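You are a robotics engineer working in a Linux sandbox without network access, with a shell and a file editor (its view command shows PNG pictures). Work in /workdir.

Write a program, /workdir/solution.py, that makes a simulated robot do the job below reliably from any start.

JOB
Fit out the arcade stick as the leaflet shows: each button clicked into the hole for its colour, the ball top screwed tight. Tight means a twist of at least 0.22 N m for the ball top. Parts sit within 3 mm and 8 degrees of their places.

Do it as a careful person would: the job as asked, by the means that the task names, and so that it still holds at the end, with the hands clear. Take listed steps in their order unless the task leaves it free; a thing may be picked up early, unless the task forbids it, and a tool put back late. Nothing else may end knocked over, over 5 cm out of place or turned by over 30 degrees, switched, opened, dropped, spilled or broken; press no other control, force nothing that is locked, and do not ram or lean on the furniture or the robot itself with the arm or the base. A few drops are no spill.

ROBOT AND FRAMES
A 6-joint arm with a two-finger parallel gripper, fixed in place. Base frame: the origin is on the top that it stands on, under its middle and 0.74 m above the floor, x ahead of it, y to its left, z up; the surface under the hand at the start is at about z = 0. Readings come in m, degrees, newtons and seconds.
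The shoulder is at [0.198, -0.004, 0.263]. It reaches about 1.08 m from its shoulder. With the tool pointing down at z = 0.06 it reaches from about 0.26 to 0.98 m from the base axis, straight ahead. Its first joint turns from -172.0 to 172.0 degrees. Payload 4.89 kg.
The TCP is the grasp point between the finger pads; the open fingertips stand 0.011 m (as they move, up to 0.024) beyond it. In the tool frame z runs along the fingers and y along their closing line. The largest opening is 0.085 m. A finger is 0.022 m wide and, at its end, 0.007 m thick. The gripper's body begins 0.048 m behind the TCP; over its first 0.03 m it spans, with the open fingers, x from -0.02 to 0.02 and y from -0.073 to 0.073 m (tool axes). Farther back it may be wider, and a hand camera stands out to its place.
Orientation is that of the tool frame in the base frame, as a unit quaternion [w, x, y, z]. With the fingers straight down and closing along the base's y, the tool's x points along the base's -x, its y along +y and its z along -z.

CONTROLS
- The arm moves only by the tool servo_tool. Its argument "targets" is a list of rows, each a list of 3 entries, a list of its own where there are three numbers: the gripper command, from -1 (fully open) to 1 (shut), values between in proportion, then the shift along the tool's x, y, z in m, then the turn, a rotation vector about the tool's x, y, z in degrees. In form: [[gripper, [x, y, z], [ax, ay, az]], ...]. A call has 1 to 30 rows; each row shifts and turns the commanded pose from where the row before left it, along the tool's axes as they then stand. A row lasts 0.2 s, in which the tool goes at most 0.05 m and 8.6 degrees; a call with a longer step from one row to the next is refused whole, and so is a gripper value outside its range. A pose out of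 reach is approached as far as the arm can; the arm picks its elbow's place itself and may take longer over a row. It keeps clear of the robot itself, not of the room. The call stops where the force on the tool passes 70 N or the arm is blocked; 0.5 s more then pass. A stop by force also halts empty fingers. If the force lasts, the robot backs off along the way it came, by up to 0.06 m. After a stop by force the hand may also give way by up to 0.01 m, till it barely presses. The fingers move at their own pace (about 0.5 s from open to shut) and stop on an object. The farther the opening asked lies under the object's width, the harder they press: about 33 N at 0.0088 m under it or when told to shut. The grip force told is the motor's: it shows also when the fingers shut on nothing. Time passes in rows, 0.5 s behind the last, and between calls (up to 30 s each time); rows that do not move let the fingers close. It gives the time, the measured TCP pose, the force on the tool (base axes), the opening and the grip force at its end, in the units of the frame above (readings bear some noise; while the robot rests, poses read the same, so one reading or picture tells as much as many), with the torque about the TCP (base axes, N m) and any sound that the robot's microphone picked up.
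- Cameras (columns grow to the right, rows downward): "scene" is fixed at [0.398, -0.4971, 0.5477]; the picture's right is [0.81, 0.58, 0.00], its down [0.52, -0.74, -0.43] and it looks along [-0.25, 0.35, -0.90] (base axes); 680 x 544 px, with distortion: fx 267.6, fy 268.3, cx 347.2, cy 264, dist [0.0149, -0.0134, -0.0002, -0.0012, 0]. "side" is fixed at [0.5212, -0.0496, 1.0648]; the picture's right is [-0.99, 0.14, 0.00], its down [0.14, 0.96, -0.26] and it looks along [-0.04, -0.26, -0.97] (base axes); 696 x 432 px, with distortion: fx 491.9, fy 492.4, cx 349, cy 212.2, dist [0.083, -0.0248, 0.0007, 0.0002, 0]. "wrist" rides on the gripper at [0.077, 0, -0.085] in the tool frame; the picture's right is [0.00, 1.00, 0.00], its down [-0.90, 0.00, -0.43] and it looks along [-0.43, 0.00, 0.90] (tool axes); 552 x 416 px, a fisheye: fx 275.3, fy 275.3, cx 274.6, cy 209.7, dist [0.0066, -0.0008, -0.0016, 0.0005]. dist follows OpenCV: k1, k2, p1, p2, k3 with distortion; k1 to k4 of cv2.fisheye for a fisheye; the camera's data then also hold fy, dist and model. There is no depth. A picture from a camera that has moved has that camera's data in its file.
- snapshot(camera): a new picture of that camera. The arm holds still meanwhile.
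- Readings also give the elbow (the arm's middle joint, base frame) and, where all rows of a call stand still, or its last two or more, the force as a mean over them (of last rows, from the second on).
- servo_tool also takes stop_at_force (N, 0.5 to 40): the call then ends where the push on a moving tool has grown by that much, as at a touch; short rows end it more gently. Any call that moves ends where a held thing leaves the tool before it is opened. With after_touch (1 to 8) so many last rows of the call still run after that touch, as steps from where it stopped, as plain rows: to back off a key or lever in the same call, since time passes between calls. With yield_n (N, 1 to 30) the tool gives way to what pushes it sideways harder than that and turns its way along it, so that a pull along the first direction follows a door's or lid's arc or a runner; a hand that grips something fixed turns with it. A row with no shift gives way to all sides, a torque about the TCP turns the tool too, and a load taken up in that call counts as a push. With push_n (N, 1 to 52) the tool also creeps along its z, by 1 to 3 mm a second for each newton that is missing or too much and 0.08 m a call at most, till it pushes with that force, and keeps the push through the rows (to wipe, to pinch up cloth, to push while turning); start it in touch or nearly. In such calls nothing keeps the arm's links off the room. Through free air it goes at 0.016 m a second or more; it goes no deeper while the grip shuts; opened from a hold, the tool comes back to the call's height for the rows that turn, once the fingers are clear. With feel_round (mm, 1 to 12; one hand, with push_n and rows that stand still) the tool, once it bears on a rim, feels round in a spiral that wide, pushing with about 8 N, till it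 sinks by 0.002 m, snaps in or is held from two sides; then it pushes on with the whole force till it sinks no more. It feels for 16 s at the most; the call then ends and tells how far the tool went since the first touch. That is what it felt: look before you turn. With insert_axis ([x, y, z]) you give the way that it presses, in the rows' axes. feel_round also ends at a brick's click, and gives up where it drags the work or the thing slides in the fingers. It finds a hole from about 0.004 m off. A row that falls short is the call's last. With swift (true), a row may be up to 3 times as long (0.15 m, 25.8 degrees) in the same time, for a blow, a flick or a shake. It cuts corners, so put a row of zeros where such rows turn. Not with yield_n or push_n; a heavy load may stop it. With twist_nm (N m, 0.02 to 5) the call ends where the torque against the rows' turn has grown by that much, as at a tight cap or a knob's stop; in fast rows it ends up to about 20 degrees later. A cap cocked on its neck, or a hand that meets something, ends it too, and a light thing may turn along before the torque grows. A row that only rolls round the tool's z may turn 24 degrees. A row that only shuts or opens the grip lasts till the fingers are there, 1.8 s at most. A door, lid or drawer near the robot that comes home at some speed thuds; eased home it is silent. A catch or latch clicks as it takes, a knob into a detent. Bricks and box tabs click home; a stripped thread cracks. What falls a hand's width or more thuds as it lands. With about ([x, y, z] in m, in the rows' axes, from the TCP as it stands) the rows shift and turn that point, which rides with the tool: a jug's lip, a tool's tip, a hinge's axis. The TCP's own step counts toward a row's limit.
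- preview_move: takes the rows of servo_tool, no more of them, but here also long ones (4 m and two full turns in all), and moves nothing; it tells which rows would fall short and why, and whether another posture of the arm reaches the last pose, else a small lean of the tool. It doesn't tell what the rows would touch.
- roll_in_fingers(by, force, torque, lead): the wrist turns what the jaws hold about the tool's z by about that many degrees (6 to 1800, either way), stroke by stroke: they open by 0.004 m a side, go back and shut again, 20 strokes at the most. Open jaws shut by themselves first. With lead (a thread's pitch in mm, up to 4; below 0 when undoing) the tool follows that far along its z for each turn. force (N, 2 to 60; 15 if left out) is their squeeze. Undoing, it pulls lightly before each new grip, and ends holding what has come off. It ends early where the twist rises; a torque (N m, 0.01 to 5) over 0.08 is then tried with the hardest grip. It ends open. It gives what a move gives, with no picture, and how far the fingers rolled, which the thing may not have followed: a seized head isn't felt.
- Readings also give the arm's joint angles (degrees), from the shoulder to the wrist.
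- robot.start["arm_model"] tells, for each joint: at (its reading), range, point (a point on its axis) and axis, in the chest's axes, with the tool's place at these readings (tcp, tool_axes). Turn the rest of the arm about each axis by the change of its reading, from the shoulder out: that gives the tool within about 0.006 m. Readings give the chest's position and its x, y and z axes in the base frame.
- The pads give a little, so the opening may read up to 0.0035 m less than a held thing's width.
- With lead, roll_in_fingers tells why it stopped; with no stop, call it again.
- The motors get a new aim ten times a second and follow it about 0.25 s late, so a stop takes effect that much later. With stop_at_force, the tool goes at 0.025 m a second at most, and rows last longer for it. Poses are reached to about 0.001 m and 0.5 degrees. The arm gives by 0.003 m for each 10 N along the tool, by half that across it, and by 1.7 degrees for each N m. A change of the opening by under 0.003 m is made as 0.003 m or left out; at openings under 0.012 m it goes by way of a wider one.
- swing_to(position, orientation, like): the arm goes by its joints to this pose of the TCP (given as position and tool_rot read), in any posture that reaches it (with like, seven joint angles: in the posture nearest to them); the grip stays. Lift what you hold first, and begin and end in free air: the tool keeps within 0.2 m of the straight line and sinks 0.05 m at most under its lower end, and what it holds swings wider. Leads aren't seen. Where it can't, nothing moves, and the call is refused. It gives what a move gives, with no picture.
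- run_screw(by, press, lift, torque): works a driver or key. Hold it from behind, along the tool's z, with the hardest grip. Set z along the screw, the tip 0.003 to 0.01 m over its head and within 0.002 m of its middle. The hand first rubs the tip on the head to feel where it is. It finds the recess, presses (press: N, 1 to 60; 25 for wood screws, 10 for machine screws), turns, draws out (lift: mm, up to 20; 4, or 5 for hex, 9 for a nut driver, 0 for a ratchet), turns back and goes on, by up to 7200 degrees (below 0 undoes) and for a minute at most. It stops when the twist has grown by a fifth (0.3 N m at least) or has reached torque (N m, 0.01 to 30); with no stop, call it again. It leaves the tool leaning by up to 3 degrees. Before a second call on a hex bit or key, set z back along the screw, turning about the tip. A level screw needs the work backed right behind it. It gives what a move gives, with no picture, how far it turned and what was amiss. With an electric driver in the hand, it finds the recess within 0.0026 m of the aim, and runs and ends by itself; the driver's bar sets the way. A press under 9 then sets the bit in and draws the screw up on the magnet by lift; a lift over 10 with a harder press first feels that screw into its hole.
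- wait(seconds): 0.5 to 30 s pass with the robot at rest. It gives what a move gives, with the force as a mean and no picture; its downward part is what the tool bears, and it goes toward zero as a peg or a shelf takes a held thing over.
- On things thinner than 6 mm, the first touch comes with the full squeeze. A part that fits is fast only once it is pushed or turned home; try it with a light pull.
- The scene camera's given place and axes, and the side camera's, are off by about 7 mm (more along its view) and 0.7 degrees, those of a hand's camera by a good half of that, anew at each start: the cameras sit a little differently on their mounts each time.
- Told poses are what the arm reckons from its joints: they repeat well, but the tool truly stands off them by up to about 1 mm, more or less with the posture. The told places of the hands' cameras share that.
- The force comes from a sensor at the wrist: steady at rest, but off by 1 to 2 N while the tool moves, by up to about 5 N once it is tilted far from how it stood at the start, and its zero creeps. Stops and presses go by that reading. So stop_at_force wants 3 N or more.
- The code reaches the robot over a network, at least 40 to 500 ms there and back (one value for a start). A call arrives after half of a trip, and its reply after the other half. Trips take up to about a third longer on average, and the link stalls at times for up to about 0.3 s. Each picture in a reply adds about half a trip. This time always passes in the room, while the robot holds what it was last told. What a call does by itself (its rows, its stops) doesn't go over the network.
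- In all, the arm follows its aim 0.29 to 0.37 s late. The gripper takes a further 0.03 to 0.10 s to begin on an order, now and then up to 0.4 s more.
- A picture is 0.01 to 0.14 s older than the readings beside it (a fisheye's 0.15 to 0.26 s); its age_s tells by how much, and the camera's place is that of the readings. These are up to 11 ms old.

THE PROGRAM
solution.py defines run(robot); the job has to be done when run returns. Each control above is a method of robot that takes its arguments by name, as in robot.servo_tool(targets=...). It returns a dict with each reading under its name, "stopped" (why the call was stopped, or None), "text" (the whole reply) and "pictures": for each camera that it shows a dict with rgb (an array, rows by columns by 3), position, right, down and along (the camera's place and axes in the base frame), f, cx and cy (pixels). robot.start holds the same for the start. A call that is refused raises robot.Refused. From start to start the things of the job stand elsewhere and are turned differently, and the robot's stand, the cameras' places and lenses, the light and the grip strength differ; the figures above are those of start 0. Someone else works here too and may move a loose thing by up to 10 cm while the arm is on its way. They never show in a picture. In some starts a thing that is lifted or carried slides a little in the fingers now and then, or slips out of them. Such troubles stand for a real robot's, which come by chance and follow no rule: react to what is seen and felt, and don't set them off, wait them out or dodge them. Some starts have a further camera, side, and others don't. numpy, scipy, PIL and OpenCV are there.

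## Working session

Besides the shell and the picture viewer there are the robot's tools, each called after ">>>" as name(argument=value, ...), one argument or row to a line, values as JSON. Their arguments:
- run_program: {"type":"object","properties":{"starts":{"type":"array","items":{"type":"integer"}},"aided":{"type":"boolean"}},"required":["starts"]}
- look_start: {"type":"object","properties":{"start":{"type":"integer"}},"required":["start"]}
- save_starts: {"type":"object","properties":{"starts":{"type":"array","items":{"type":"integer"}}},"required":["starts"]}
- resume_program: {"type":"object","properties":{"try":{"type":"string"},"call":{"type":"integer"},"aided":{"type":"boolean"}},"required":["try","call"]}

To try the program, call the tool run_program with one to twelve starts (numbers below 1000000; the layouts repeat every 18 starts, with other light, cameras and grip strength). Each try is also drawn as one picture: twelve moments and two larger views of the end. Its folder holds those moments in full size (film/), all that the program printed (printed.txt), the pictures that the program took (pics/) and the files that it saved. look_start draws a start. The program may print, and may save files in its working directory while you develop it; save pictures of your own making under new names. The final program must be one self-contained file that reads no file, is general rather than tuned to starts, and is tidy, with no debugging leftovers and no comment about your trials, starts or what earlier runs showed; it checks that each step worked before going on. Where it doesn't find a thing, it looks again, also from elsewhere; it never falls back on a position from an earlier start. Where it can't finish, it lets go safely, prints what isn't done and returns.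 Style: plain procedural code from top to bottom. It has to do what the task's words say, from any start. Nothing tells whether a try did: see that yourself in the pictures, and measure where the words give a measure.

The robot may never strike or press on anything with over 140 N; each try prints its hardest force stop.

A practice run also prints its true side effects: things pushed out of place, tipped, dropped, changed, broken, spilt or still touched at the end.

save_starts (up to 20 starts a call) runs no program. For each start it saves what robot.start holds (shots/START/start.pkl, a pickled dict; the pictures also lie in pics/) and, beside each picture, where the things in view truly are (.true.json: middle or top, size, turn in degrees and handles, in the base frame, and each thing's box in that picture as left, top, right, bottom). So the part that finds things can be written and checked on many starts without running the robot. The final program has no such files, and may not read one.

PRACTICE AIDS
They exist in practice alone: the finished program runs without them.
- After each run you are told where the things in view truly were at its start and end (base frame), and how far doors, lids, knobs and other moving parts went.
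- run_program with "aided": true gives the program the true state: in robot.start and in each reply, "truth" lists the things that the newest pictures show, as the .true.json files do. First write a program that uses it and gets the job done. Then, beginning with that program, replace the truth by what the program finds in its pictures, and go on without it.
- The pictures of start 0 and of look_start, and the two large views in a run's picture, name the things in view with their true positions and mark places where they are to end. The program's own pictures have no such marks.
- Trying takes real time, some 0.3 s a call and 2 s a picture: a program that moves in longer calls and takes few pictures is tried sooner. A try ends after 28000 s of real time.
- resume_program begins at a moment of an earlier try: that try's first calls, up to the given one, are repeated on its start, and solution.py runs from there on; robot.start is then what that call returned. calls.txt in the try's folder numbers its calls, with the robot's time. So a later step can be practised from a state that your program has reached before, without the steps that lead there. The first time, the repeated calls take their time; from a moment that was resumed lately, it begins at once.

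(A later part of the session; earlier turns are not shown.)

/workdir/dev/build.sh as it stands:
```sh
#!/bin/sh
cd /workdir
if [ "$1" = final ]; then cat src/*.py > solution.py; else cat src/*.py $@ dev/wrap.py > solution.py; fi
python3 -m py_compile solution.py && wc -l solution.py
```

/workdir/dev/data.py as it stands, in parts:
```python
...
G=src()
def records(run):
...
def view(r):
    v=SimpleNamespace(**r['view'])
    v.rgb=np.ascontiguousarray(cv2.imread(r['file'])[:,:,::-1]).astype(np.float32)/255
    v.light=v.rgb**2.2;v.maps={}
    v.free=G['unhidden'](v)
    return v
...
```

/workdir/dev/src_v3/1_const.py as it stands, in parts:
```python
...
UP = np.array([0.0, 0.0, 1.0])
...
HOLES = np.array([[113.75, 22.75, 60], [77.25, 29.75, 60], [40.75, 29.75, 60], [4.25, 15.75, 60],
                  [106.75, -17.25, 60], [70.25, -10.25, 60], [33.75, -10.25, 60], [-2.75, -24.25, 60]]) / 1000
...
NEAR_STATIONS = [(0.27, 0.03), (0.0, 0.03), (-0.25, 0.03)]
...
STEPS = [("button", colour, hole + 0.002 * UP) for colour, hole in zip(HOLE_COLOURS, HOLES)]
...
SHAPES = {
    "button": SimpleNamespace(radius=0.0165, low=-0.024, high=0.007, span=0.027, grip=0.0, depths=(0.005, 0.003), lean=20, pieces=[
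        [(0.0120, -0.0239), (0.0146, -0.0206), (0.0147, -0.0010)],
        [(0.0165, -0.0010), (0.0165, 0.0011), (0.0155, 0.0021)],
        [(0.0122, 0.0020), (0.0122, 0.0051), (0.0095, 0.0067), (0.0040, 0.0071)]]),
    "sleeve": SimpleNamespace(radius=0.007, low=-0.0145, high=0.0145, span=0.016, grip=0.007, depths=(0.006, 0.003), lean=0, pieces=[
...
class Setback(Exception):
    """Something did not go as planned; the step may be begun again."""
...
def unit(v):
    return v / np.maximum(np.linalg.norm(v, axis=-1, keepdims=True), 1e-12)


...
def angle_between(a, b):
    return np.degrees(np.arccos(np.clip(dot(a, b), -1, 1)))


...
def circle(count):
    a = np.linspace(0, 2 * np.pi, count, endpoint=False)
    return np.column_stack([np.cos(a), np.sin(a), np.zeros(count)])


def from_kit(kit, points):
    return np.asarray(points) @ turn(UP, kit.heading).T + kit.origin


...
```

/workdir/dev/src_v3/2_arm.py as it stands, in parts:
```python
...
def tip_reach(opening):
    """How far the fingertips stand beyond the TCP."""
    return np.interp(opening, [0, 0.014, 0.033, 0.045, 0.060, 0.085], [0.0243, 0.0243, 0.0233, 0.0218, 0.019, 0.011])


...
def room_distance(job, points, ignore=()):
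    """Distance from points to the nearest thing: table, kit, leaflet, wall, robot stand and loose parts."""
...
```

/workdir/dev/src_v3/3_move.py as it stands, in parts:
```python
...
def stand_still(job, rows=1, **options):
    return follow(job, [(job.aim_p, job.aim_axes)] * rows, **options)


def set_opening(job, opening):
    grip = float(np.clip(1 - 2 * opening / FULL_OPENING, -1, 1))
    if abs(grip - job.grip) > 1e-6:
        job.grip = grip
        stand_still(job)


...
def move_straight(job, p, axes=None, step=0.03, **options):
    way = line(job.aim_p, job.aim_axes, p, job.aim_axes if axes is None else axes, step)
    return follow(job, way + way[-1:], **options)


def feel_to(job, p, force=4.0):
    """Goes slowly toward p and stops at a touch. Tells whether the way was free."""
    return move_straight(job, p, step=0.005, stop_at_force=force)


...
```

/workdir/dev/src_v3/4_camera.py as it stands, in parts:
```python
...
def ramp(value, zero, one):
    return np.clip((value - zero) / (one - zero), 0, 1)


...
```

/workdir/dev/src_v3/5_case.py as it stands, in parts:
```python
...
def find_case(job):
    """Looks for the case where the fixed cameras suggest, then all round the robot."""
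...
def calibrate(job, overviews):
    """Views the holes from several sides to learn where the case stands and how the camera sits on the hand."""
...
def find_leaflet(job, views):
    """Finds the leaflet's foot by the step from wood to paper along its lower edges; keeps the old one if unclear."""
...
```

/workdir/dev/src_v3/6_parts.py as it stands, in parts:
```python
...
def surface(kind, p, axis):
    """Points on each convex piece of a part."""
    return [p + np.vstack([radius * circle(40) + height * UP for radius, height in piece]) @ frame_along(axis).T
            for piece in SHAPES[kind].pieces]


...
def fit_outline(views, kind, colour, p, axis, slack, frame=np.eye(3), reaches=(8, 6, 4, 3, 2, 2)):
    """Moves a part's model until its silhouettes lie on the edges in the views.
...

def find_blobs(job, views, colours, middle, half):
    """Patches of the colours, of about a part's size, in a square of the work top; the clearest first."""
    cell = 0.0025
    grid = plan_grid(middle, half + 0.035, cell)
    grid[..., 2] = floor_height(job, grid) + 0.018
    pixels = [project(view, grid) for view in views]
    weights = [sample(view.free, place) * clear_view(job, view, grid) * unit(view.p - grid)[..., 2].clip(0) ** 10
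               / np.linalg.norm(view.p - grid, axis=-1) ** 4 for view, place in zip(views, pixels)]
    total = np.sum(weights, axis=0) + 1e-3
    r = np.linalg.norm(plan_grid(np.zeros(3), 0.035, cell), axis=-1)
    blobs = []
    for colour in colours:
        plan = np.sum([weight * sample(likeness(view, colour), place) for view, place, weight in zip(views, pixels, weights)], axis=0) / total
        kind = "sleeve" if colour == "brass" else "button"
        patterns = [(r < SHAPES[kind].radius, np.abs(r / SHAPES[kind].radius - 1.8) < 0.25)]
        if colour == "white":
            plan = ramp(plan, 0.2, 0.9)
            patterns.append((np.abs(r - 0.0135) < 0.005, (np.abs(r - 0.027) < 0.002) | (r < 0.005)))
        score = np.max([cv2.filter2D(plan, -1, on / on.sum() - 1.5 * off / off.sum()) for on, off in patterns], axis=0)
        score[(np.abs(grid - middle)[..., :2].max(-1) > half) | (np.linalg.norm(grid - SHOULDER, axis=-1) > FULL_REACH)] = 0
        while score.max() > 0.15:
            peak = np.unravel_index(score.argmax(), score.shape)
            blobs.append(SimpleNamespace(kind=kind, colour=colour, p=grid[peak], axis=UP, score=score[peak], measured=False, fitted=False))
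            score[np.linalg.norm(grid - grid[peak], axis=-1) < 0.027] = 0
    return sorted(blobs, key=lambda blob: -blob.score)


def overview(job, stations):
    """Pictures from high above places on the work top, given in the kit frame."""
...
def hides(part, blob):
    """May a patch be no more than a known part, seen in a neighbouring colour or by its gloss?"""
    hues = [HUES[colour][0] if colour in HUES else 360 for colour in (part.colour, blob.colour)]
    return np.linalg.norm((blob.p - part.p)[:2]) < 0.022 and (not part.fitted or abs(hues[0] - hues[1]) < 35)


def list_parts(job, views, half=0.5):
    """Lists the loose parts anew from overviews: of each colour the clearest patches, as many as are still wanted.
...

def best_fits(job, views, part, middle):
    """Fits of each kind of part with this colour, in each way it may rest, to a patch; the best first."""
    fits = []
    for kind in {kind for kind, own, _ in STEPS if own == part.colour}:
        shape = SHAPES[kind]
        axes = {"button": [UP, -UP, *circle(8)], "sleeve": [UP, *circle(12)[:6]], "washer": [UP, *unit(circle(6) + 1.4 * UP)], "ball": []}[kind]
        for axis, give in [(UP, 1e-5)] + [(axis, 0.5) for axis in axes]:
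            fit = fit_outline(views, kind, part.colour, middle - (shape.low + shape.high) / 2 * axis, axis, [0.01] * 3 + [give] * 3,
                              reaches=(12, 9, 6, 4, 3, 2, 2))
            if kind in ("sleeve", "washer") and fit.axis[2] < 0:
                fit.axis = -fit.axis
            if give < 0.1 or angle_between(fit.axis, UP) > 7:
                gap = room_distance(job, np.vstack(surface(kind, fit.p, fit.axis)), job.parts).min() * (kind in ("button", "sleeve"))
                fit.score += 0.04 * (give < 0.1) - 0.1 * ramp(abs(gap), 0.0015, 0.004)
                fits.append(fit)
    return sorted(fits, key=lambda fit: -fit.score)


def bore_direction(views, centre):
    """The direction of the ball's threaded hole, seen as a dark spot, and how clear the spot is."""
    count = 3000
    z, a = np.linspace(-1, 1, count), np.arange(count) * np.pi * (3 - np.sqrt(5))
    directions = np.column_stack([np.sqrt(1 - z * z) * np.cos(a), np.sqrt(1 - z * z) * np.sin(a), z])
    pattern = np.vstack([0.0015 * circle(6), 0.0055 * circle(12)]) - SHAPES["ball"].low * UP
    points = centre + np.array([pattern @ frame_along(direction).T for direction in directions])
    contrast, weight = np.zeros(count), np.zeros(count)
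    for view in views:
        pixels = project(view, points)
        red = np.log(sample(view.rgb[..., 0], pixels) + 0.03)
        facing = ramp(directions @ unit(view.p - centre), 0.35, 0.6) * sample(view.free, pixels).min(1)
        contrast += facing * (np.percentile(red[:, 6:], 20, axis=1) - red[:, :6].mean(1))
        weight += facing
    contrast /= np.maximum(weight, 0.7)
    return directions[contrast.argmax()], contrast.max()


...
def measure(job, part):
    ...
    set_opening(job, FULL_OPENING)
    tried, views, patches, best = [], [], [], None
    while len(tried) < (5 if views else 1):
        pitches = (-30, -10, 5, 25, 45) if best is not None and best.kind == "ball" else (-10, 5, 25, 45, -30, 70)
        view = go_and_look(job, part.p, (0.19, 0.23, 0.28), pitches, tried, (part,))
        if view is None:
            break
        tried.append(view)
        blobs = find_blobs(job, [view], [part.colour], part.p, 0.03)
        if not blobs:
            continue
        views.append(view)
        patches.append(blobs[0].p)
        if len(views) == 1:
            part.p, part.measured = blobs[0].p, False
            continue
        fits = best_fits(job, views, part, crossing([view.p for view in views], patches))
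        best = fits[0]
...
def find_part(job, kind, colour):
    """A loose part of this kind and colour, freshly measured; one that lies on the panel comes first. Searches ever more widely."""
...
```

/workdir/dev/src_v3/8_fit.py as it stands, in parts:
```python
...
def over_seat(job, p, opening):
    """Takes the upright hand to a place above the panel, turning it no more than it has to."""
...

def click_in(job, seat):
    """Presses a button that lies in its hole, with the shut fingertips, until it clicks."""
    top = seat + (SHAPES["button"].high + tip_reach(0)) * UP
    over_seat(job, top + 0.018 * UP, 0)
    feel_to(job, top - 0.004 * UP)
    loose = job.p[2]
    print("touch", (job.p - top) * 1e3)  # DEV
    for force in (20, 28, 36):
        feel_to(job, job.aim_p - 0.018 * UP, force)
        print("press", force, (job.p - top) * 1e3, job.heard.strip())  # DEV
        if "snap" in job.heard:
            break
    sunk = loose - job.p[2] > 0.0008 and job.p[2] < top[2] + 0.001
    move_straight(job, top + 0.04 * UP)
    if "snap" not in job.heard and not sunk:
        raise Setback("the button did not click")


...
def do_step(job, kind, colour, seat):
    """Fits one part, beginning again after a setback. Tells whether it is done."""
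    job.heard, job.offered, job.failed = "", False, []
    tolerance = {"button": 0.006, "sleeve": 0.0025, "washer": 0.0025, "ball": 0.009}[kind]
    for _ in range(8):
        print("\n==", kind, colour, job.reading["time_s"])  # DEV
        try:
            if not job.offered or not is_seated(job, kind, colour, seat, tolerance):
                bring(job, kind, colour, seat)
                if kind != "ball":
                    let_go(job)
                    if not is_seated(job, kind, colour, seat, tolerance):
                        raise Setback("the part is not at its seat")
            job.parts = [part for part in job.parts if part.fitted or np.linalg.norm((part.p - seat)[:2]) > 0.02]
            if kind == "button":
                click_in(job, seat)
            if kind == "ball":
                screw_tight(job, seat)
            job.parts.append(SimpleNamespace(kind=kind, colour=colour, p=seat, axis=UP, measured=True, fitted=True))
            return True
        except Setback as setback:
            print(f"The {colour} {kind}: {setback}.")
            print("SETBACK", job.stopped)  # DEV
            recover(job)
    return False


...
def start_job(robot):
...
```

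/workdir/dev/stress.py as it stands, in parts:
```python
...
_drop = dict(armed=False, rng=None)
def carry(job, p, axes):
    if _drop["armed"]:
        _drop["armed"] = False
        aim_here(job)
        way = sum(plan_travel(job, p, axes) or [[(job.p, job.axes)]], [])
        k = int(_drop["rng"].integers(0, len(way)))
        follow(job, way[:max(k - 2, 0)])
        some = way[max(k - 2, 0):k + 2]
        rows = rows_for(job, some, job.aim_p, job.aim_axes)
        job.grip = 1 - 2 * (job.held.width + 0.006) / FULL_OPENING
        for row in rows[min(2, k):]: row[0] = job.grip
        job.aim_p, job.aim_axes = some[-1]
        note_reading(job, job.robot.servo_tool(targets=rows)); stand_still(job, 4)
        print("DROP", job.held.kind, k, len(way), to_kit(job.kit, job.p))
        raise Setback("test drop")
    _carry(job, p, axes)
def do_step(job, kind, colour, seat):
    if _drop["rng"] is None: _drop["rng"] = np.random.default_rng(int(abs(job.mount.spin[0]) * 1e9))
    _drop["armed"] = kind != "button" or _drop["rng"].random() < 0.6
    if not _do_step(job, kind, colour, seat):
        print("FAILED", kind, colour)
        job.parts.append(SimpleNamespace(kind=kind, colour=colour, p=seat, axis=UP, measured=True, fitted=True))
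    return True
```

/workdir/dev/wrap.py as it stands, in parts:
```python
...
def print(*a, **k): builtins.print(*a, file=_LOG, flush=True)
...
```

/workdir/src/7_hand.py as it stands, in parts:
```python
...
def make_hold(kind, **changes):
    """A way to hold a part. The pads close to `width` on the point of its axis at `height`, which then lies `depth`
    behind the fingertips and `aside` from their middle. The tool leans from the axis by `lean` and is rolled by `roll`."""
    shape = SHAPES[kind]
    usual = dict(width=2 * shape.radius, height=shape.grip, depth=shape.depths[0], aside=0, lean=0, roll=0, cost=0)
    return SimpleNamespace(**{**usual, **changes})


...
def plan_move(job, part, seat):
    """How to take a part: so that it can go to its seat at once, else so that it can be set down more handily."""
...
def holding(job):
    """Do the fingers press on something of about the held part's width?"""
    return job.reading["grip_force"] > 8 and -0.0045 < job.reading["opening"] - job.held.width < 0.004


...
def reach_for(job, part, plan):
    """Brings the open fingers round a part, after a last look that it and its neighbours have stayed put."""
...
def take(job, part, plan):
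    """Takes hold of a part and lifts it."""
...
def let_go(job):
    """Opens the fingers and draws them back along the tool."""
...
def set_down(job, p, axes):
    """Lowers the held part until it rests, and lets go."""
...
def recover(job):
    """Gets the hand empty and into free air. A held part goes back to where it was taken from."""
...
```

```bash
cd /workdir && python3 - <<'E'
p='src/6_parts.py'; s=open(p).read()
old=s[s.index("def best_fits("):s.index("def bore_direction(")]
new='''def likely_poses(job, kind, middle):
    """Ways in which a part may rest with its middle about here, as (middle, axis). A button may also lie cocked in a hole."""
    axes = {"button": [UP, -UP, *circle(8)], "sleeve": [UP, *circle(12)[:6]], "washer": [UP, *unit(circle(6) + 1.4 * UP)], "ball": []}
    poses = [(middle, axis) for axis in axes[kind]]
    for hole in from_kit(job.kit, HOLES):
        if kind == "button" and np.linalg.norm(hole - middle) < 0.03:
            poses += [(hole + 0.009 * UP + 0.003 * side, unit(side + UP)) for side in circle(8)]
    return poses


def best_fits(job, views, part, middle):
    """Fits of each kind of part with this colour, in each way it may rest, to a patch; the best first."""
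    fits = []
    for kind in {kind for kind, own, _ in STEPS if own == part.colour}:
        shape = SHAPES[kind]
        for start, axis, give in [(middle, UP, 1e-5)] + [(*pose, 0.5) for pose in likely_poses(job, kind, middle)]:
            fit = fit_outline(views, kind, part.colour, start - (shape.low + shape.high) / 2 * axis, axis, [0.01] * 3 + [give] * 3,
                              reaches=(12, 9, 6, 4, 3, 2, 2))
            if kind in ("sleeve", "washer") and fit.axis[2] < 0:
                fit.axis = -fit.axis
            if give < 0.1 or angle_between(fit.axis, UP) > 7:
                gap = room_distance(job, np.vstack(surface(kind, fit.p, fit.axis)), job.parts).min()
                rests_on_floor = kind in ("button", "sleeve") and np.linalg.norm(from_kit(job.kit, HOLES) - fit.p, axis=1).min() > 0.022
                fit.score += 0.04 * (give < 0.1) - 0.1 * ramp(abs(gap), 0.0015, 0.004) * rests_on_floor
                fits.append(fit)
    return sorted(fits, key=lambda fit: -fit.score)


'''
s=s.replace(old,new); open(p,'w').write(s)

p='src/8_fit.py'; s=open(p).read()
s=s.replace('''def click_in(job, seat):
    """Presses a button that lies in its hole, with the shut fingertips, until it clicks."""
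    top = seat + (SHAPES["button"].high + tip_reach(0)) * UP
    over_seat(job, top + 0.018 * UP, 0)
    feel_to(job, top - 0.004 * UP)
    loose = job.p[2]
''','''def click_in(job, colour, seat):
    """Presses a button that lies in its hole, with the shut fingertips, until it clicks. One that stands proud is a loose part again."""
    top = seat + (SHAPES["button"].high + tip_reach(0)) * UP
    over_seat(job, top + 0.03 * UP, 0)
    feel_to(job, top - 0.004 * UP)
    loose = job.p[2]
    if loose > top[2] + 0.008:
        move_straight(job, top + 0.05 * UP)
        job.offered = False
        job.parts.append(loose_patch("button", colour, seat + 0.012 * UP, 1.0))
        raise Setback("the button lies cocked in its hole")
''').replace("click_in(job, seat)","click_in(job, colour, seat)")
open(p,'w').write(s)
p='src/6_parts.py'; s=open(p).read()
s=s.replace('''def find_blobs(''','''def loose_patch(kind, colour, p, score):
    """A part, or what may be one, that has not been measured yet."""
    return SimpleNamespace(kind=kind, colour=colour, p=p, axis=UP, score=score, measured=False, fitted=False)


def find_blobs(''').replace("blobs.append(SimpleNamespace(kind=kind, colour=colour, p=grid[peak], axis=UP, score=score[peak], measured=False, fitted=False))","blobs.append(loose_patch(kind, colour, grid[peak], score[peak]))")
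open(p,'w').write(s)
E
cat > dev/t_stuck2.py <<'E'
from data import *
import time
for run,t0,t1,col,i in (('runs/026_start122',85,99,'white',0),('runs/026_start122',104,135,'white',0),('runs/026_start123',1107,1135,'white',4),('runs/026_start120',144,170,'yellow',1)):
    R=[r for r in records(run) if t0<=r['t']<=t1]
    print(run,[(r['t'],r['tag'][-20:]) for r in R])
    if t0==104: R=[r for r in R if 'measure' in r['tag']][:2]
    V=[view(r) for r in R][:3]; r=R[0]
    job=SimpleNamespace(kit=r['kit'],leaflet=r['leaflet'],parts=r['parts'],mount=r['mount'])
    seat=G['from_kit'](r['kit'],G['STEPS'][i][2]); part=G['loose_patch']('button',col,seat+0.012*G['UP'],1)
    B=[G['find_blobs'](job,[v],[col],part.p,0.03) for v in V]
    print([[(np.round((b.p-part.p)*1e3),round(float(b.score),2)) for b in bb[:2]] for bb in B])
    ok=[k for k in range(len(V)) if B[k]]
    if len(ok)<2: continue
    t=time.time();F=G['best_fits'](job,[V[k] for k in ok],part,G['crossing']([V[k].p for k in ok],[B[k][0].p for k in ok]))
    for f in F[:3]: print(f.kind,f.p-0.0085*f.axis,G['angle_between'](f.axis,G['UP']).round(),round(f.score,2),round(f.least,2))
    print(time.time()-t)
E
dev/py dev/t_stuck2.py
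```

```text
runs/026_start122 [(87.4, 'ep/do_step/is_seated'), (92.6, 's_seated/go_and_look'), (97.5, 's_seated/go_and_look')]
[[(array([5., 0., 4.]), 0.68)], [(array([-27.,  18.,   4.]), 0.48), (array([-27., -27.,   4.]), 0.38)], [(array([ 8., -2.,  4.]), 0.66)]]
button [ 0.4694 -0.2304  0.0681] 47.0 0.74 0.5
button [ 0.4694 -0.2304  0.0681] 47.0 0.74 0.5
button [ 0.4686 -0.2308  0.0688] 41.0 0.5 0.26
0.7148134708404541
runs/026_start122 [(104.2, 'overview/go_and_look'), (108.0, 'overview/go_and_look'), (111.7, 'overview/go_and_look'), (117.5, '/measure/go_and_look'), (122.7, '/measure/go_and_look'), (126.3, '/measure/go_and_look'), (131.2, '/measure/go_and_look')]
[[(array([ 8., -5.,  4.]), 0.86)], [(array([-27., -27.,   4.]), 0.38), (array([-27.,  13.,   4.]), 0.36)]]
button [ 0.4692 -0.2304  0.0678] 47.0 0.72 0.51
button [ 0.4693 -0.2304  0.0678] 47.0 0.71 0.5
button [ 0.4701 -0.2285  0.0664] 47.0 0.44 0.21
0.47843217849731445
runs/026_start123 [(1108.9, 'ep/do_step/is_seated'), (1114.3, 's_seated/go_and_look'), (1131.1, 'ep/do_step/is_seated')]
[[(array([5., 5., 4.]), 0.31)], [(array([25.,  3.,  4.]), 0.42), (array([-7.,  5.,  4.]), 0.26)], [(array([28.,  0.,  4.]), 0.27), (array([-5.,  5.,  4.]), 0.25)]]
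washer [ 0.3033 -0.5202  0.0822] 0.0 0.26 0.19
washer [ 0.3025 -0.5241  0.087 ] 42.0 0.23 0.19
washer [ 0.3042 -0.5172  0.0846] 29.0 0.23 0.2
0.4889402389526367
runs/026_start120 [(146.4, 'ep/do_step/is_seated'), (161.8, 'ep/do_step/is_seated')]
[[(array([3., 3., 4.]), 0.92)], [(array([3., 3., 4.]), 0.93)]]
button [ 0.5064 -0.2356  0.0685] 41.0 0.9 0.89
button [ 0.5064 -0.2356  0.0685] 41.0 0.9 0.89
button [ 0.5064 -0.2356  0.0686] 42.0 0.9 0.87
0.38042259216308594
```

```bash
cd /workdir && python3 - <<'E'
p='src/6_parts.py'; s=open(p).read()
s=s.replace('''        blobs = find_blobs(job, [view], [part.colour], part.p, 0.03)
''','''        blobs = [blob for blob in find_blobs(job, [view], [part.colour], part.p, 0.03)
                 if not any(other.fitted and hides(other, blob) for other in job.parts)]
''')
open(p,'w').write(s)
p='dev/t_stuck2.py'; s=open(p).read()
s=s.replace("B=[G['find_blobs'](job,[v],[col],part.p,0.03) for v in V]","B=[[b for b in G['find_blobs'](job,[v],[col],part.p,0.03) if not any(o.fitted and G['hides'](o,b) for o in job.parts)] for v in V]")
open(p,'w').write(s)
E
dev/py dev/t_stuck2.py | tail -12
cat > dev/exp_washer.py <<'E'


# ---- practice only: flat washer grips
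def take2(job, part, plan, press, squeezes):
    reach_for(job, part, plan)
    set_opening(job, 0.042)
    feel_to(job, job.aim_p - 0.007 * UP, 3.0)
    move_straight(job, job.aim_p - press * UP)
    log = [f"z{job.p[2]*1e3:.1f} F{job.reading['force'][2]}"]
    for squeeze in squeezes:
        set_opening(job, plan.hold.width - squeeze)
        stand_still(job, 2)
        log.append(f"z{job.p[2]*1e3:.1f} F{job.reading['force'][2]} o{job.reading['opening']*1e3:.1f} g{job.reading['grip_force']:.0f}")
    part.width, part.held_axis, part.taken_at = plan.hold.width, plan.axis @ plan.axes, (job.p, plan.axes)
    part.offset = (part.p - job.p) @ job.axes
    job.held = part
    ok = move_straight(job, job.aim_p + 0.05 * UP, step=0.015) and holding(job)
    log.append(f"o{job.reading['opening']*1e3:.1f} g{job.reading['grip_force']:.0f}")
    return ok, log
def run(robot):
    job = start_job(robot)
    job.kit = find_case(job)
    views = overview(job, NEAR_STATIONS)
    find_leaflet(job, views); calibrate(job, views); find_leaflet(job, views); list_parts(job, views)
    job.failed = []
    part = find_part(job, "washer", "white")
    plan = plan_move(job, part, None)
    take(job, part, plan); set_down(job, plan.end_p, plan.end_axes)
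    variants = [(0.002, [0.001, 0.005], 20), (0.0045, [0.001, 0.005], 20), (0.007, [0.001, 0.005], 20), (0.0045, [0.001, 0.010], 20), (0.0045, [0.010], 20), (0.0045, [0.001, 0.005], 32)]
    global ways_to_hold
    for n in range(24):
        press, squeezes, lean = variants[n % 6]
        ways_to_hold = lambda kind: [make_hold(kind, lean=l, depth=-0.001, aside=-np.sign(l) * 0.011) for l in (lean, -lean)]
        try:
            part = find_part(job, "washer", "white")
            plan = plan_move(job, part, None)
            ok, log = take2(job, part, plan, press, squeezes)
            print("TRIAL", n % 6, ok, " | ".join(log))
            if ok:
                move_straight(job, part.taken_at[0] + 0.004 * UP); let_go(job)
            else: recover(job)
        except Setback as s:
            print("SB", s); recover(job)
E
dev/build.sh dev/exp_washer.py
```

```text
runs/026_start123 [(1108.9, 'ep/do_step/is_seated'), (1114.3, 's_seated/go_and_look'), (1131.1, 'ep/do_step/is_seated')]
[[(array([5., 5., 4.]), 0.31)], [(array([-7.,  5.,  4.]), 0.26)], [(array([-5.,  5.,  4.]), 0.25)]]
button [ 0.2901 -0.5239  0.0685] 44.0 0.83 0.82
button [ 0.2901 -0.5239  0.0685] 44.0 0.83 0.82
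button [ 0.2901 -0.5237  0.0686] 46.0 0.82 0.78
0.6834166049957275
runs/026_start120 [(146.4, 'ep/do_step/is_seated'), (161.8, 'ep/do_step/is_seated')]
[[(array([3., 3., 4.]), 0.92)], [(array([3., 3., 4.]), 0.93)]]
button [ 0.5064 -0.2356  0.0685] 41.0 0.9 0.89
button [ 0.5064 -0.2356  0.0685] 41.0 0.9 0.89
button [ 0.5064 -0.2356  0.0686] 42.0 0.9 0.87
0.3522310256958008
1542 solution.py
```

>>> run_program(
  starts=[0,19,22,25],
  aided=true,
)

```text
start 0: the program ran to its end; ended at 917 s after 604 calls; force stops 0; side effects: none; picture: runs/027_start0/film.png
truly, at the start (base frame, m): shaft sleeve middle [0.784, -0.35, 0.023], turned -80.0 degrees; dust washer middle [0.86, -0.305, 0.02], turned -180.0 degrees; red arcade button middle [0.367, -0.263, 0.023], turned 165.0 degrees; orange arcade button middle [0.188, -0.276, 0.015], turned 91.0 degrees; yellow arcade button middle [0.189, -0.344, 0.015], turned -66.0 degrees; white arcade button middle [0.258, -0.422, 0.023], turned -165.0 degrees; blue arcade button middle [0.362, -0.324, 0.023], turned -87.0 degrees; teal arcade button middle [0.258, -0.174, 0.023], turned -69.0 degrees; green arcade button middle [0.309, -0.397, 0.023], turned 82.0 degrees; white arcade button middle [0.347, -0.169, 0.023], turned 85.0 degrees; ball top middle [0.78, -0.179, 0.024], turned -178.0 degrees
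truly, at the end (base frame, m): shaft sleeve middle [0.784, -0.35, 0.023], turned -80.0 degrees; dust washer middle [0.877, -0.218, 0.009], turned -176.0 degrees; red arcade button middle [0.368, -0.263, 0.023], turned 165.0 degrees; orange arcade button middle [0.188, -0.276, 0.015], turned 91.0 degrees; yellow arcade button middle [0.189, -0.344, 0.015], turned -66.0 degrees; white arcade button middle [0.259, -0.422, 0.023], turned -165.0 degrees; blue arcade button middle [0.363, -0.324, 0.023], turned -87.0 degrees; teal arcade button middle [0.259, -0.174, 0.023], turned -69.0 degrees; green arcade button middle [0.31, -0.397, 0.023], turned 82.0 degrees; white arcade button middle [0.348, -0.169, 0.023], turned 85.0 degrees; ball top middle [0.781, -0.179, 0.024], turned -178.0 degrees; arcade stick case middle [0.58, -0.305, 0.054], turned 180.0 degrees; green project board middle [0.581, -0.305, 0.012], turned 180.0 degrees; teal t-shirt middle [1.173, -0.308, 0.044], its own corners (two of the hem, then the upper outer ends) [[1.267, -0.3, 0.004], [1.163, -0.327, 0.002], [1.254, -0.179, 0.012], [1.242, -0.367, 0.001]], the middle of its top edge [1.063, -0.276, 0.004], 12% lying open; leaflet middle [0.58, -0.565, 0.133], turned 180.0 degrees

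start 19: the program ran to its end; ended at 2421 s after 1318 calls; force stops 0; side effects: none; picture: runs/027_start19/film.png
truly, at the start (base frame, m): shaft sleeve middle [0.36, 0.823, 0.023], turned -50.0 degrees; dust washer middle [0.255, 0.91, 0.02], turned -90.0 degrees; red arcade button middle [0.162, 0.354, 0.023], turned 96.0 degrees; orange arcade button middle [0.392, 0.323, 0.023], turned 153.0 degrees; yellow arcade button middle [0.276, 0.401, 0.023], turned 78.0 degrees; white arcade button middle [0.337, 0.264, 0.015], turned 11.0 degrees; blue arcade button middle [0.355, 0.425, 0.023], turned -90.0 degrees; teal arcade button middle [0.199, 0.238, 0.015], turned -161.0 degrees; green arcade button middle [0.08, 0.347, 0.016], turned -90.0 degrees; white arcade button middle [0.22, 0.309, 0.023], turned 98.0 degrees; ball top middle [0.187, 0.836, 0.024], turned 165.0 degrees; leaflet middle [0.515, 0.63, 0.133], turned -90.0 degrees; arcade stick case middle [0.255, 0.63, 0.054], turned -90.0 degrees; green project board middle [0.255, 0.63, 0.012], turned -90.0 degrees
truly, at the end (base frame, m): shaft sleeve middle [0.36, 0.823, 0.023], turned -50.0 degrees; dust washer middle [0.168, 0.411, 0.001], turned -39.0 degrees; red arcade button middle [0.162, 0.355, 0.025], turned 96.0 degrees; orange arcade button middle [0.392, 0.323, 0.025], turned 153.0 degrees; yellow arcade button middle [0.276, 0.401, 0.025], turned 78.0 degrees; white arcade button middle [0.337, 0.262, 0.015], turned 11.0 degrees; blue arcade button middle [0.355, 0.425, 0.025], turned -90.0 degrees; teal arcade button middle [0.199, 0.238, 0.015], turned -161.0 degrees; green arcade button middle [0.08, 0.347, 0.016], turned -90.0 degrees; white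 arcade button middle [0.22, 0.309, 0.025], turned 98.0 degrees; ball top middle [0.187, 0.836, 0.025], turned 165.0 degrees; arcade stick case middle [0.255, 0.63, 0.055], turned -90.0 degrees; green project board middle [0.255, 0.63, 0.013], turned -90.0 degrees; leaflet middle [0.515, 0.63, 0.133], turned -90.0 degrees

start 22: the program ran to its end; ended at 1029 s after 619 calls; force stops 0; side effects: none; picture: runs/027_start22/film.png
truly, at the start (base frame, m): shaft sleeve middle [0.354, -0.122, 0.023], turned 160.0 degrees; dust washer middle [0.305, -0.04, 0.02], turned -90.0 degrees; red arcade button middle [0.455, -0.703, 0.015], turned 124.0 degrees; orange arcade button middle [0.25, -0.708, 0.015], turned 105.0 degrees; yellow arcade button middle [0.197, -0.523, 0.023], turned 129.0 degrees; white arcade button middle [0.27, -0.572, 0.023], turned 101.0 degrees; blue arcade button middle [0.426, -0.518, 0.023], turned 161.0 degrees; teal arcade button middle [0.207, -0.62, 0.023], turned -90.0 degrees; green arcade button middle [0.127, -0.599, 0.016], turned -96.0 degrees; white arcade button middle [0.325, -0.708, 0.015], turned -112.0 degrees; ball top middle [0.431, -0.014, 0.024], turned 70.0 degrees; leaflet middle [0.565, -0.32, 0.133], turned -90.0 degrees; arcade stick case middle [0.305, -0.32, 0.054], turned -90.0 degrees; green project board middle [0.305, -0.32, 0.012], turned -90.0 degrees
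truly, at the end (base frame, m): shaft sleeve middle [0.354, -0.123, 0.023], turned 160.0 degrees; dust washer middle [0.35, -0.58, 0.009], turned 178.0 degrees; red arcade button middle [0.455, -0.703, 0.015], turned 124.0 degrees; orange arcade button middle [0.25, -0.708, 0.015], turned 105.0 degrees; yellow arcade button middle [0.197, -0.523, 0.023], turned 129.0 degrees; white arcade button middle [0.27, -0.572, 0.023], turned 101.0 degrees; blue arcade button middle [0.426, -0.518, 0.023], turned 161.0 degrees; teal arcade button middle [0.207, -0.62, 0.023], turned -90.0 degrees; green arcade button middle [0.127, -0.599, 0.016], turned -96.0 degrees; white arcade button middle [0.325, -0.708, 0.015], turned -112.0 degrees; ball top middle [0.431, -0.015, 0.024], turned 70.0 degrees; arcade stick case middle [0.305, -0.321, 0.054], turned -90.0 degrees; green project board middle [0.305, -0.321, 0.012], turned -90.0 degrees; leaflet middle [0.565, -0.32, 0.133], turned -90.0 degrees

start 25: the program ran to its end; ended at 1128 s after 590 calls; force stops 0; side effects: none; picture: runs/027_start25/film.png
truly, at the start (base frame, m): shaft sleeve middle [0.787, -0.389, 0.023], turned 32.0 degrees; dust washer middle [0.86, -0.255, 0.02], turned -180.0 degrees; red arcade button middle [0.39, -0.152, 0.023], turned 167.0 degrees; orange arcade button middle [0.381, -0.228, 0.023], turned -174.0 degrees; yellow arcade button middle [0.399, -0.094, 0.019], turned 172.0 degrees; white arcade button middle [0.278, -0.363, 0.023], turned 87.0 degrees; blue arcade button middle [0.383, -0.292, 0.023], turned -13.0 degrees; teal arcade button middle [0.293, -0.179, 0.023], turned 68.0 degrees; green arcade button middle [0.329, -0.285, 0.023],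 turned -82.0 degrees; white arcade button middle [0.187, -0.296, 0.015], turned -118.0 degrees; ball top middle [0.769, -0.171, 0.024], turned -65.0 degrees; leaflet middle [0.58, -0.515, 0.133], turned 180.0 degrees; arcade stick case middle [0.58, -0.255, 0.054], turned -180.0 degrees; green project board middle [0.58, -0.255, 0.012], turned -180.0 degrees
truly, at the end (base frame, m): shaft sleeve middle [0.787, -0.389, 0.023], turned 32.0 degrees; dust washer middle [0.788, -0.269, 0.009], turned 130.0 degrees; red arcade button middle [0.391, -0.152, 0.023], turned 167.0 degrees; orange arcade button middle [0.381, -0.228, 0.023], turned -174.0 degrees; yellow arcade button middle [0.398, -0.094, 0.019], turned 170.0 degrees; white arcade button middle [0.278, -0.363, 0.023], turned 87.0 degrees; blue arcade button middle [0.383, -0.292, 0.023], turned -13.0 degrees; teal arcade button middle [0.294, -0.179, 0.023], turned 68.0 degrees; green arcade button middle [0.329, -0.285, 0.023], turned -83.0 degrees; white arcade button middle [0.187, -0.296, 0.015], turned -118.0 degrees; ball top middle [0.769, -0.171, 0.024], turned -65.0 degrees; arcade stick case middle [0.58, -0.255, 0.054], turned 180.0 degrees; green project board middle [0.581, -0.255, 0.012], turned 180.0 degrees; leaflet middle [0.58, -0.515, 0.133], turned 180.0 degrees; teal t-shirt middle [1.173, -0.258, 0.044], its own corners (two of the hem, then the upper outer ends) [[1.267, -0.25, 0.004], [1.163, -0.277, 0.002], [1.254, -0.129, 0.012], [1.242, -0.317, 0.001]], the middle of its top edge [1.063, -0.226, 0.004], 12% lying open
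```

```bash
cd /workdir; ls runs | tail -6; for r in runs/027_*; do echo == $r; grep -E "^(TRIAL|SB)" $r/log.txt | sort -s -k2,2 | cut -c1-130; done
```

```text
026_start126
026_start127
027_start0
027_start19
027_start22
027_start25
== runs/027_start0
TRIAL 0 True z32.9 F3.7 | z33.3 F4.7 o37.2 g2 | z33.5 F4.3 o36.1 g10 | o36.1 g18
TRIAL 0 True z33.0 F2.8 | z33.8 F4.2 o36.1 g5 | z33.8 F3.3 o36.1 g8 | o36.1 g18
TRIAL 0 True z32.9 F3.2 | z33.4 F4.7 o36.9 g0 | z33.7 F4.6 o36.5 g7 | o36.1 g17
TRIAL 0 False z32.8 F2.9 | z33.5 F3.2 o36.9 g1 | z33.7 F3.3 o36.5 g18 | o32.7 g0
TRIAL 1 False z32.7 F7.0 | z33.2 F8.7 o37.2 g2 | z33.4 F9.3 o36.9 g19 | o33.4 g0
TRIAL 1 False z32.6 F6.5 | z33.0 F7.8 o38.0 g3 | z33.6 F8.5 o36.9 g18 | o32.7 g0
TRIAL 1 False z32.9 F6.8 | z33.4 F8.4 o37.6 g2 | z33.8 F8.5 o36.9 g17 | o33.1 g0
TRIAL 1 False z32.8 F6.7 | z33.3 F7.4 o38.0 g4 | z33.5 F7.1 o36.5 g8 | o33.1 g0
TRIAL 2 True z32.5 F10.6 | z32.9 F12.2 o38.0 g3 | z33.3 F12.4 o36.1 g8 | o36.1 g18
TRIAL 2 True z32.4 F11.6 | z33.1 F12.7 o37.2 g3 | z33.3 F13.9 o36.1 g8 | o36.1 g18
TRIAL 2 True z32.2 F11.2 | z33.0 F13.3 o37.2 g3 | z33.3 F14.2 o36.1 g8 | o36.1 g18
TRIAL 2 True z32.3 F11.3 | z32.9 F12.4 o38.4 g5 | z33.2 F13.7 o36.1 g8 | o36.1 g19
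TRIAL 3 False z32.7 F6.5 | z33.2 F8.2 o38.0 g1 | z35.6 F11.1 o28.1 g2 | o27.7 g0
TRIAL 3 False z32.6 F6.8 | z33.1 F7.8 o37.6 g4 | z34.2 F8.5 o37.2 g28 | o27.7 g1
TRIAL 3 False z32.7 F6.2 | z33.2 F7.6 o38.0 g2 | z33.5 F6.7 o37.6 g28 | o27.7 g0
TRIAL 3 False z32.6 F6.3 | z33.1 F7.8 o38.0 g4 | z33.3 F7.0 o38.0 g29 | o27.7 g0
TRIAL 4 True z32.6 F7.7 | z33.3 F7.6 o36.5 g24 | o36.5 g24
TRIAL 4 True z32.6 F7.8 | z33.5 F9.2 o36.5 g25 | o36.5 g25
TRIAL 4 True z32.9 F7.6 | z33.6 F9.6 o36.1 g26 | o36.1 g26
TRIAL 4 False z32.6 F7.3 | z33.6 F7.7 o36.5 g25 | o27.7 g0
TRIAL 5 False z32.6 F6.3 | z33.2 F7.7 o36.9 g2 | z33.5 F7.3 o36.5 g9 | o33.1 g0
TRIAL 5 False z32.7 F6.3 | z33.1 F7.9 o38.0 g2 | z33.4 F9.0 o37.2 g10 | o32.7 g0
TRIAL 5 False z32.9 F6.1 | z33.3 F7.2 o38.0 g2 | z33.5 F6.9 o37.2 g11 | o33.4 g0
TRIAL 5 True z32.5 F6.3 | z33.1 F7.3 o37.6 g2 | z33.5 F7.4 o36.5 g10 | o36.5 g19
== runs/027_start19
TRIAL 0 True z32.1 F3.4 | z32.6 F6.6 o36.9 g1 | z32.8 F7.4 o36.4 g9 | o36.4 g18
TRIAL 0 False z31.9 F5.6 | z32.6 F5.9 o36.9 g1 | z32.9 F7.0 o36.9 g17 | o33.3 g0
TRIAL 1 True z31.4 F12.5 | z32.1 F13.7 o37.2 g4 | z32.3 F13.6 o36.4 g12 | o36.4 g18
TRIAL 1 False z31.7 F13.4 | z32.0 F13.3 o38.5 g6 | z32.2 F13.4 o37.7 g15 | o34.1 g0
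TRIAL 2 False z31.4 F18.2 | z32.2 F20.6 o38.0 g5 | z32.4 F20.9 o36.9 g10 | o33.5 g0
TRIAL 2 False z31.3 F18.0 | z31.9 F20.4 o38.7 g6 | z32.3 F19.5 o36.4 g9 | o32.8 g0
TRIAL 3 True z31.6 F14.0 | z32.1 F15.8 o37.7 g3 | z32.3 F16.0 o36.4 g25 | o36.4 g25
TRIAL 3 True z31.6 F13.2 | z32.1 F14.5 o38.5 g7 | z32.6 F16.2 o36.4 g22 | o36.4 g23
TRIAL 4 False z31.7 F12.5 | z32.6 F12.6 o36.4 g26 | o26.8 g0
TRIAL 4 True z31.6 F12.2 | z32.5 F11.8 o36.4 g27 | o36.4 g27
TRIAL 5 True z31.8 F9.8 | z32.1 F11.7 o38.5 g5 | z32.6 F11.5 o35.9 g10 | o35.9 g18
TRIAL 5 False z31.8 F10.7 | z32.3 F12.6 o38.5 g5 | z32.6 F12.3 o36.4 g10 | o33.5 g0
SB no white washer was found
SB no white washer was found
SB no white washer was found
SB no white washer was found
SB no white washer was found
SB no white washer was found
SB no white washer was found
SB no white washer was found
SB no white washer was found
SB no white washer was found
SB no white washer was found
SB no white washer was found
== runs/027_start22
TRIAL 0 False z31.9 F3.1 | z32.5 F4.5 o36.5 g3 | z32.6 F5.6 o36.5 g10 | o33.3 g0
TRIAL 0 False z31.7 F5.1 | z32.5 F4.5 o36.5 g1 | z33.4 F6.1 o35.5 g15 | o39.0 g0
TRIAL 0 True z31.7 F3.2 | z32.1 F6.5 o36.5 g2 | z32.3 F5.7 o36.5 g11 | o35.8 g17
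TRIAL 0 True z31.8 F3.0 | z32.3 F6.0 o35.8 g1 | z32.4 F6.0 o35.8 g10 | o35.8 g17
TRIAL 1 False z31.6 F9.2 | z32.2 F11.0 o37.8 g6 | z32.4 F11.4 o36.5 g16 | o33.3 g0
TRIAL 1 False z31.5 F9.2 | z32.1 F11.7 o37.8 g6 | z32.3 F10.1 o37.1 g12 | o33.3 g0
TRIAL 1 True z31.5 F9.0 | z32.1 F8.7 o35.8 g3 | z32.2 F8.6 o35.8 g10 | o35.8 g17
TRIAL 1 True z31.4 F9.2 | z31.8 F9.6 o38.1 g2 | z32.0 F10.6 o36.8 g13 | o36.8 g18
TRIAL 2 False z31.3 F14.8 | z31.7 F17.2 o36.8 g6 | z31.9 F17.3 o36.8 g12 | o38.1 g3
TRIAL 2 True z31.1 F16.0 | z32.7 F2.7 o36.5 g3 | z32.7 F3.9 o36.5 g16 | o36.5 g16
TRIAL 2 True z31.2 F15.9 | z31.8 F17.1 o36.8 g5 | z31.9 F17.8 o36.5 g11 | o35.8 g17
TRIAL 2 True z31.2 F15.5 | z31.9 F15.6 o37.8 g2 | z32.1 F16.5 o35.8 g8 | o35.8 g17
TRIAL 3 True z31.6 F9.8 | z32.1 F9.3 o38.1 g7 | z32.2 F10.0 o38.1 g27 | o37.8 g27
TRIAL 3 False z31.5 F9.9 | z32.6 F9.3 o37.1 g4 | z34.6 F15.7 o27.2 g4 | o28.8 g0
TRIAL 3 True z31.5 F9.9 | z32.1 F12.0 o36.5 g4 | z32.5 F11.3 o35.8 g30 | o35.8 g30
TRIAL 3 True z31.3 F10.1 | z32.1 F9.5 o36.5 g4 | z32.4 F9.4 o36.5 g27 | o35.8 g26
TRIAL 4 False z31.2 F9.1 | z32.4 F12.1 o36.5 g29 | o28.2 g0
TRIAL 4 True z31.3 F9.6 | z32.2 F10.0 o35.8 g29 | o35.8 g29
TRIAL 4 True z31.3 F10.7 | z32.3 F13.1 o36.5 g30 | o36.5 g29
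TRIAL 4 True z31.4 F9.4 | z32.1 F10.4 o35.8 g29 | o35.8 g28
TRIAL 5 True z31.5 F9.0 | z32.0 F10.0 o35.8 g4 | z32.0 F9.9 o35.8 g11 | o35.8 g17
TRIAL 5 True z31.2 F9.9 | z32.0 F11.1 o36.5 g4 | z32.1 F10.1 o36.5 g11 | o36.5 g16
TRIAL 5 False z31.5 F10.1 | z32.1 F12.0 o36.8 g5 | z32.2 F12.8 o36.8 g13 | o31.7 g0
TRIAL 5 True z31.3 F9.6 | z32.1 F11.5 o35.8 g4 | z32.1 F12.1 o35.8 g11 | o35.8 g16
== runs/027_start25
TRIAL 0 True z32.0 F5.2 | z32.5 F6.5 o36.9 g2 | z32.7 F6.0 o36.3 g11 | o36.3 g17
TRIAL 0 False z31.9 F4.6 | z34.0 F2.2 o37.2 g0 | z34.5 F3.7 o33.3 g0 | o33.3 g0
TRIAL 0 True z31.9 F4.7 | z32.6 F5.0 o36.0 g4 | z32.7 F4.8 o36.0 g11 | o36.0 g18
TRIAL 0 False z31.8 F6.0 | z32.3 F5.9 o37.2 g1 | z34.6 F10.7 o30.3 g2 | o33.6 g0
TRIAL 1 False z31.7 F7.9 | z32.2 F7.1 o37.5 g0 | z32.5 F9.7 o36.3 g18 | o33.3 g0
TRIAL 1 True z31.6 F9.1 | z32.2 F11.6 o37.2 g3 | z32.5 F11.4 o36.3 g10 | o36.3 g18
TRIAL 1 False z31.6 F9.3 | z32.1 F9.5 o38.1 g4 | z32.6 F11.7 o36.9 g19 | o33.3 g0
TRIAL 1 False z32.1 F8.9 | z33.4 F3.3 o37.2 g0 | z33.9 F5.6 o33.6 g0 | o33.3 g0
TRIAL 2 False z31.5 F13.8 | z32.0 F13.7 o38.4 g2 | z32.4 F15.2 o36.3 g9 | o33.3 g0
TRIAL 2 False z31.5 F12.3 | z32.4 F14.6 o37.2 g6 | z32.5 F14.9 o36.9 g14 | o32.7 g0
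TRIAL 2 True z31.3 F11.6 | z32.4 F13.7 o36.3 g3 | z32.4 F14.2 o36.3 g12 | o36.3 g18
TRIAL 2 False z31.5 F13.6 | z32.3 F15.0 o36.9 g10 | z32.3 F15.1 o36.9 g15 | o32.7 g0
TRIAL 3 False z31.7 F7.8 | z32.2 F10.0 o37.5 g8 | z32.3 F9.1 o37.5 g30 | o27.3 g0
TRIAL 3 False z31.7 F9.1 | z32.3 F9.2 o38.1 g3 | z34.8 F14.2 o25.2 g2 | o27.6 g0
TRIAL 3 False z31.7 F7.5 | z32.7 F9.4 o37.5 g8 | z35.1 F13.1 o24.3 g3 | o27.6 g0
TRIAL 3 True z31.7 F9.1 | z32.2 F8.2 o38.1 g2 | z32.3 F8.7 o38.1 g29 | o38.1 g28
TRIAL 4 False z31.6 F9.7 | z32.8 F11.3 o36.9 g31 | o28.5 g0
TRIAL 4 False z32.0 F8.8 | z32.8 F9.8 o36.3 g31 | o27.6 g0
TRIAL 4 False z31.7 F7.7 | z32.5 F9.7 o36.3 g31 | o27.9 g0
TRIAL 4 True z31.9 F10.2 | z32.6 F12.6 o36.3 g31 | o36.3 g31
TRIAL 5 False z31.8 F8.1 | z32.4 F10.3 o37.2 g5 | z32.5 F8.8 o36.9 g14 | o32.7 g0
TRIAL 5 False z31.7 F9.4 | z32.4 F11.3 o36.0 g4 | z32.7 F9.7 o35.7 g11 | o33.3 g0
TRIAL 5 True z31.9 F7.9 | z32.4 F9.8 o36.0 g4 | z32.4 F8.6 o36.0 g11 | o36.0 g19
TRIAL 5 True z31.6 F8.0 | z32.6 F8.6 o36.9 g4 | z32.8 F10.8 o36.9 g18 | o36.3 g18
```

```bash
cd /workdir && python3 - <<'E'
p='src/7_hand.py'; s=open(p).read()
s=s.replace('job.reading["grip_force"] > 8 and','job.reading["grip_force"] > 5 and')
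open(p,'w').write(s)
p='src/8_fit.py'; s=open(p).read()
s=s.replace('    for _ in range(8):\n        print("\\n==",','    for _ in range(12):\n        print("\\n==",')
open(p,'w').write(s)
s=open('dev/stress.py').read()
s=s.replace('if _drop["armed"]:','if _drop["armed"] and job.offered:').replace('k = int(_drop["rng"].integers(0, len(way)))','k = len(way) - int(_drop["rng"].integers(1, 4))')
s=s.replace('    _drop["armed"] = kind != "button" or _drop["rng"].random() < 0.6\n','    if kind != "button": return True\n    _drop["armed"] = True\n')
open('dev/stress_hole.py','w').write(s)
E
grep -n "range(12)" src/8_fit.py; dev/build.sh dev/stress_hole.py
```

```text
153:    for _ in range(12):
1528 solution.py
```

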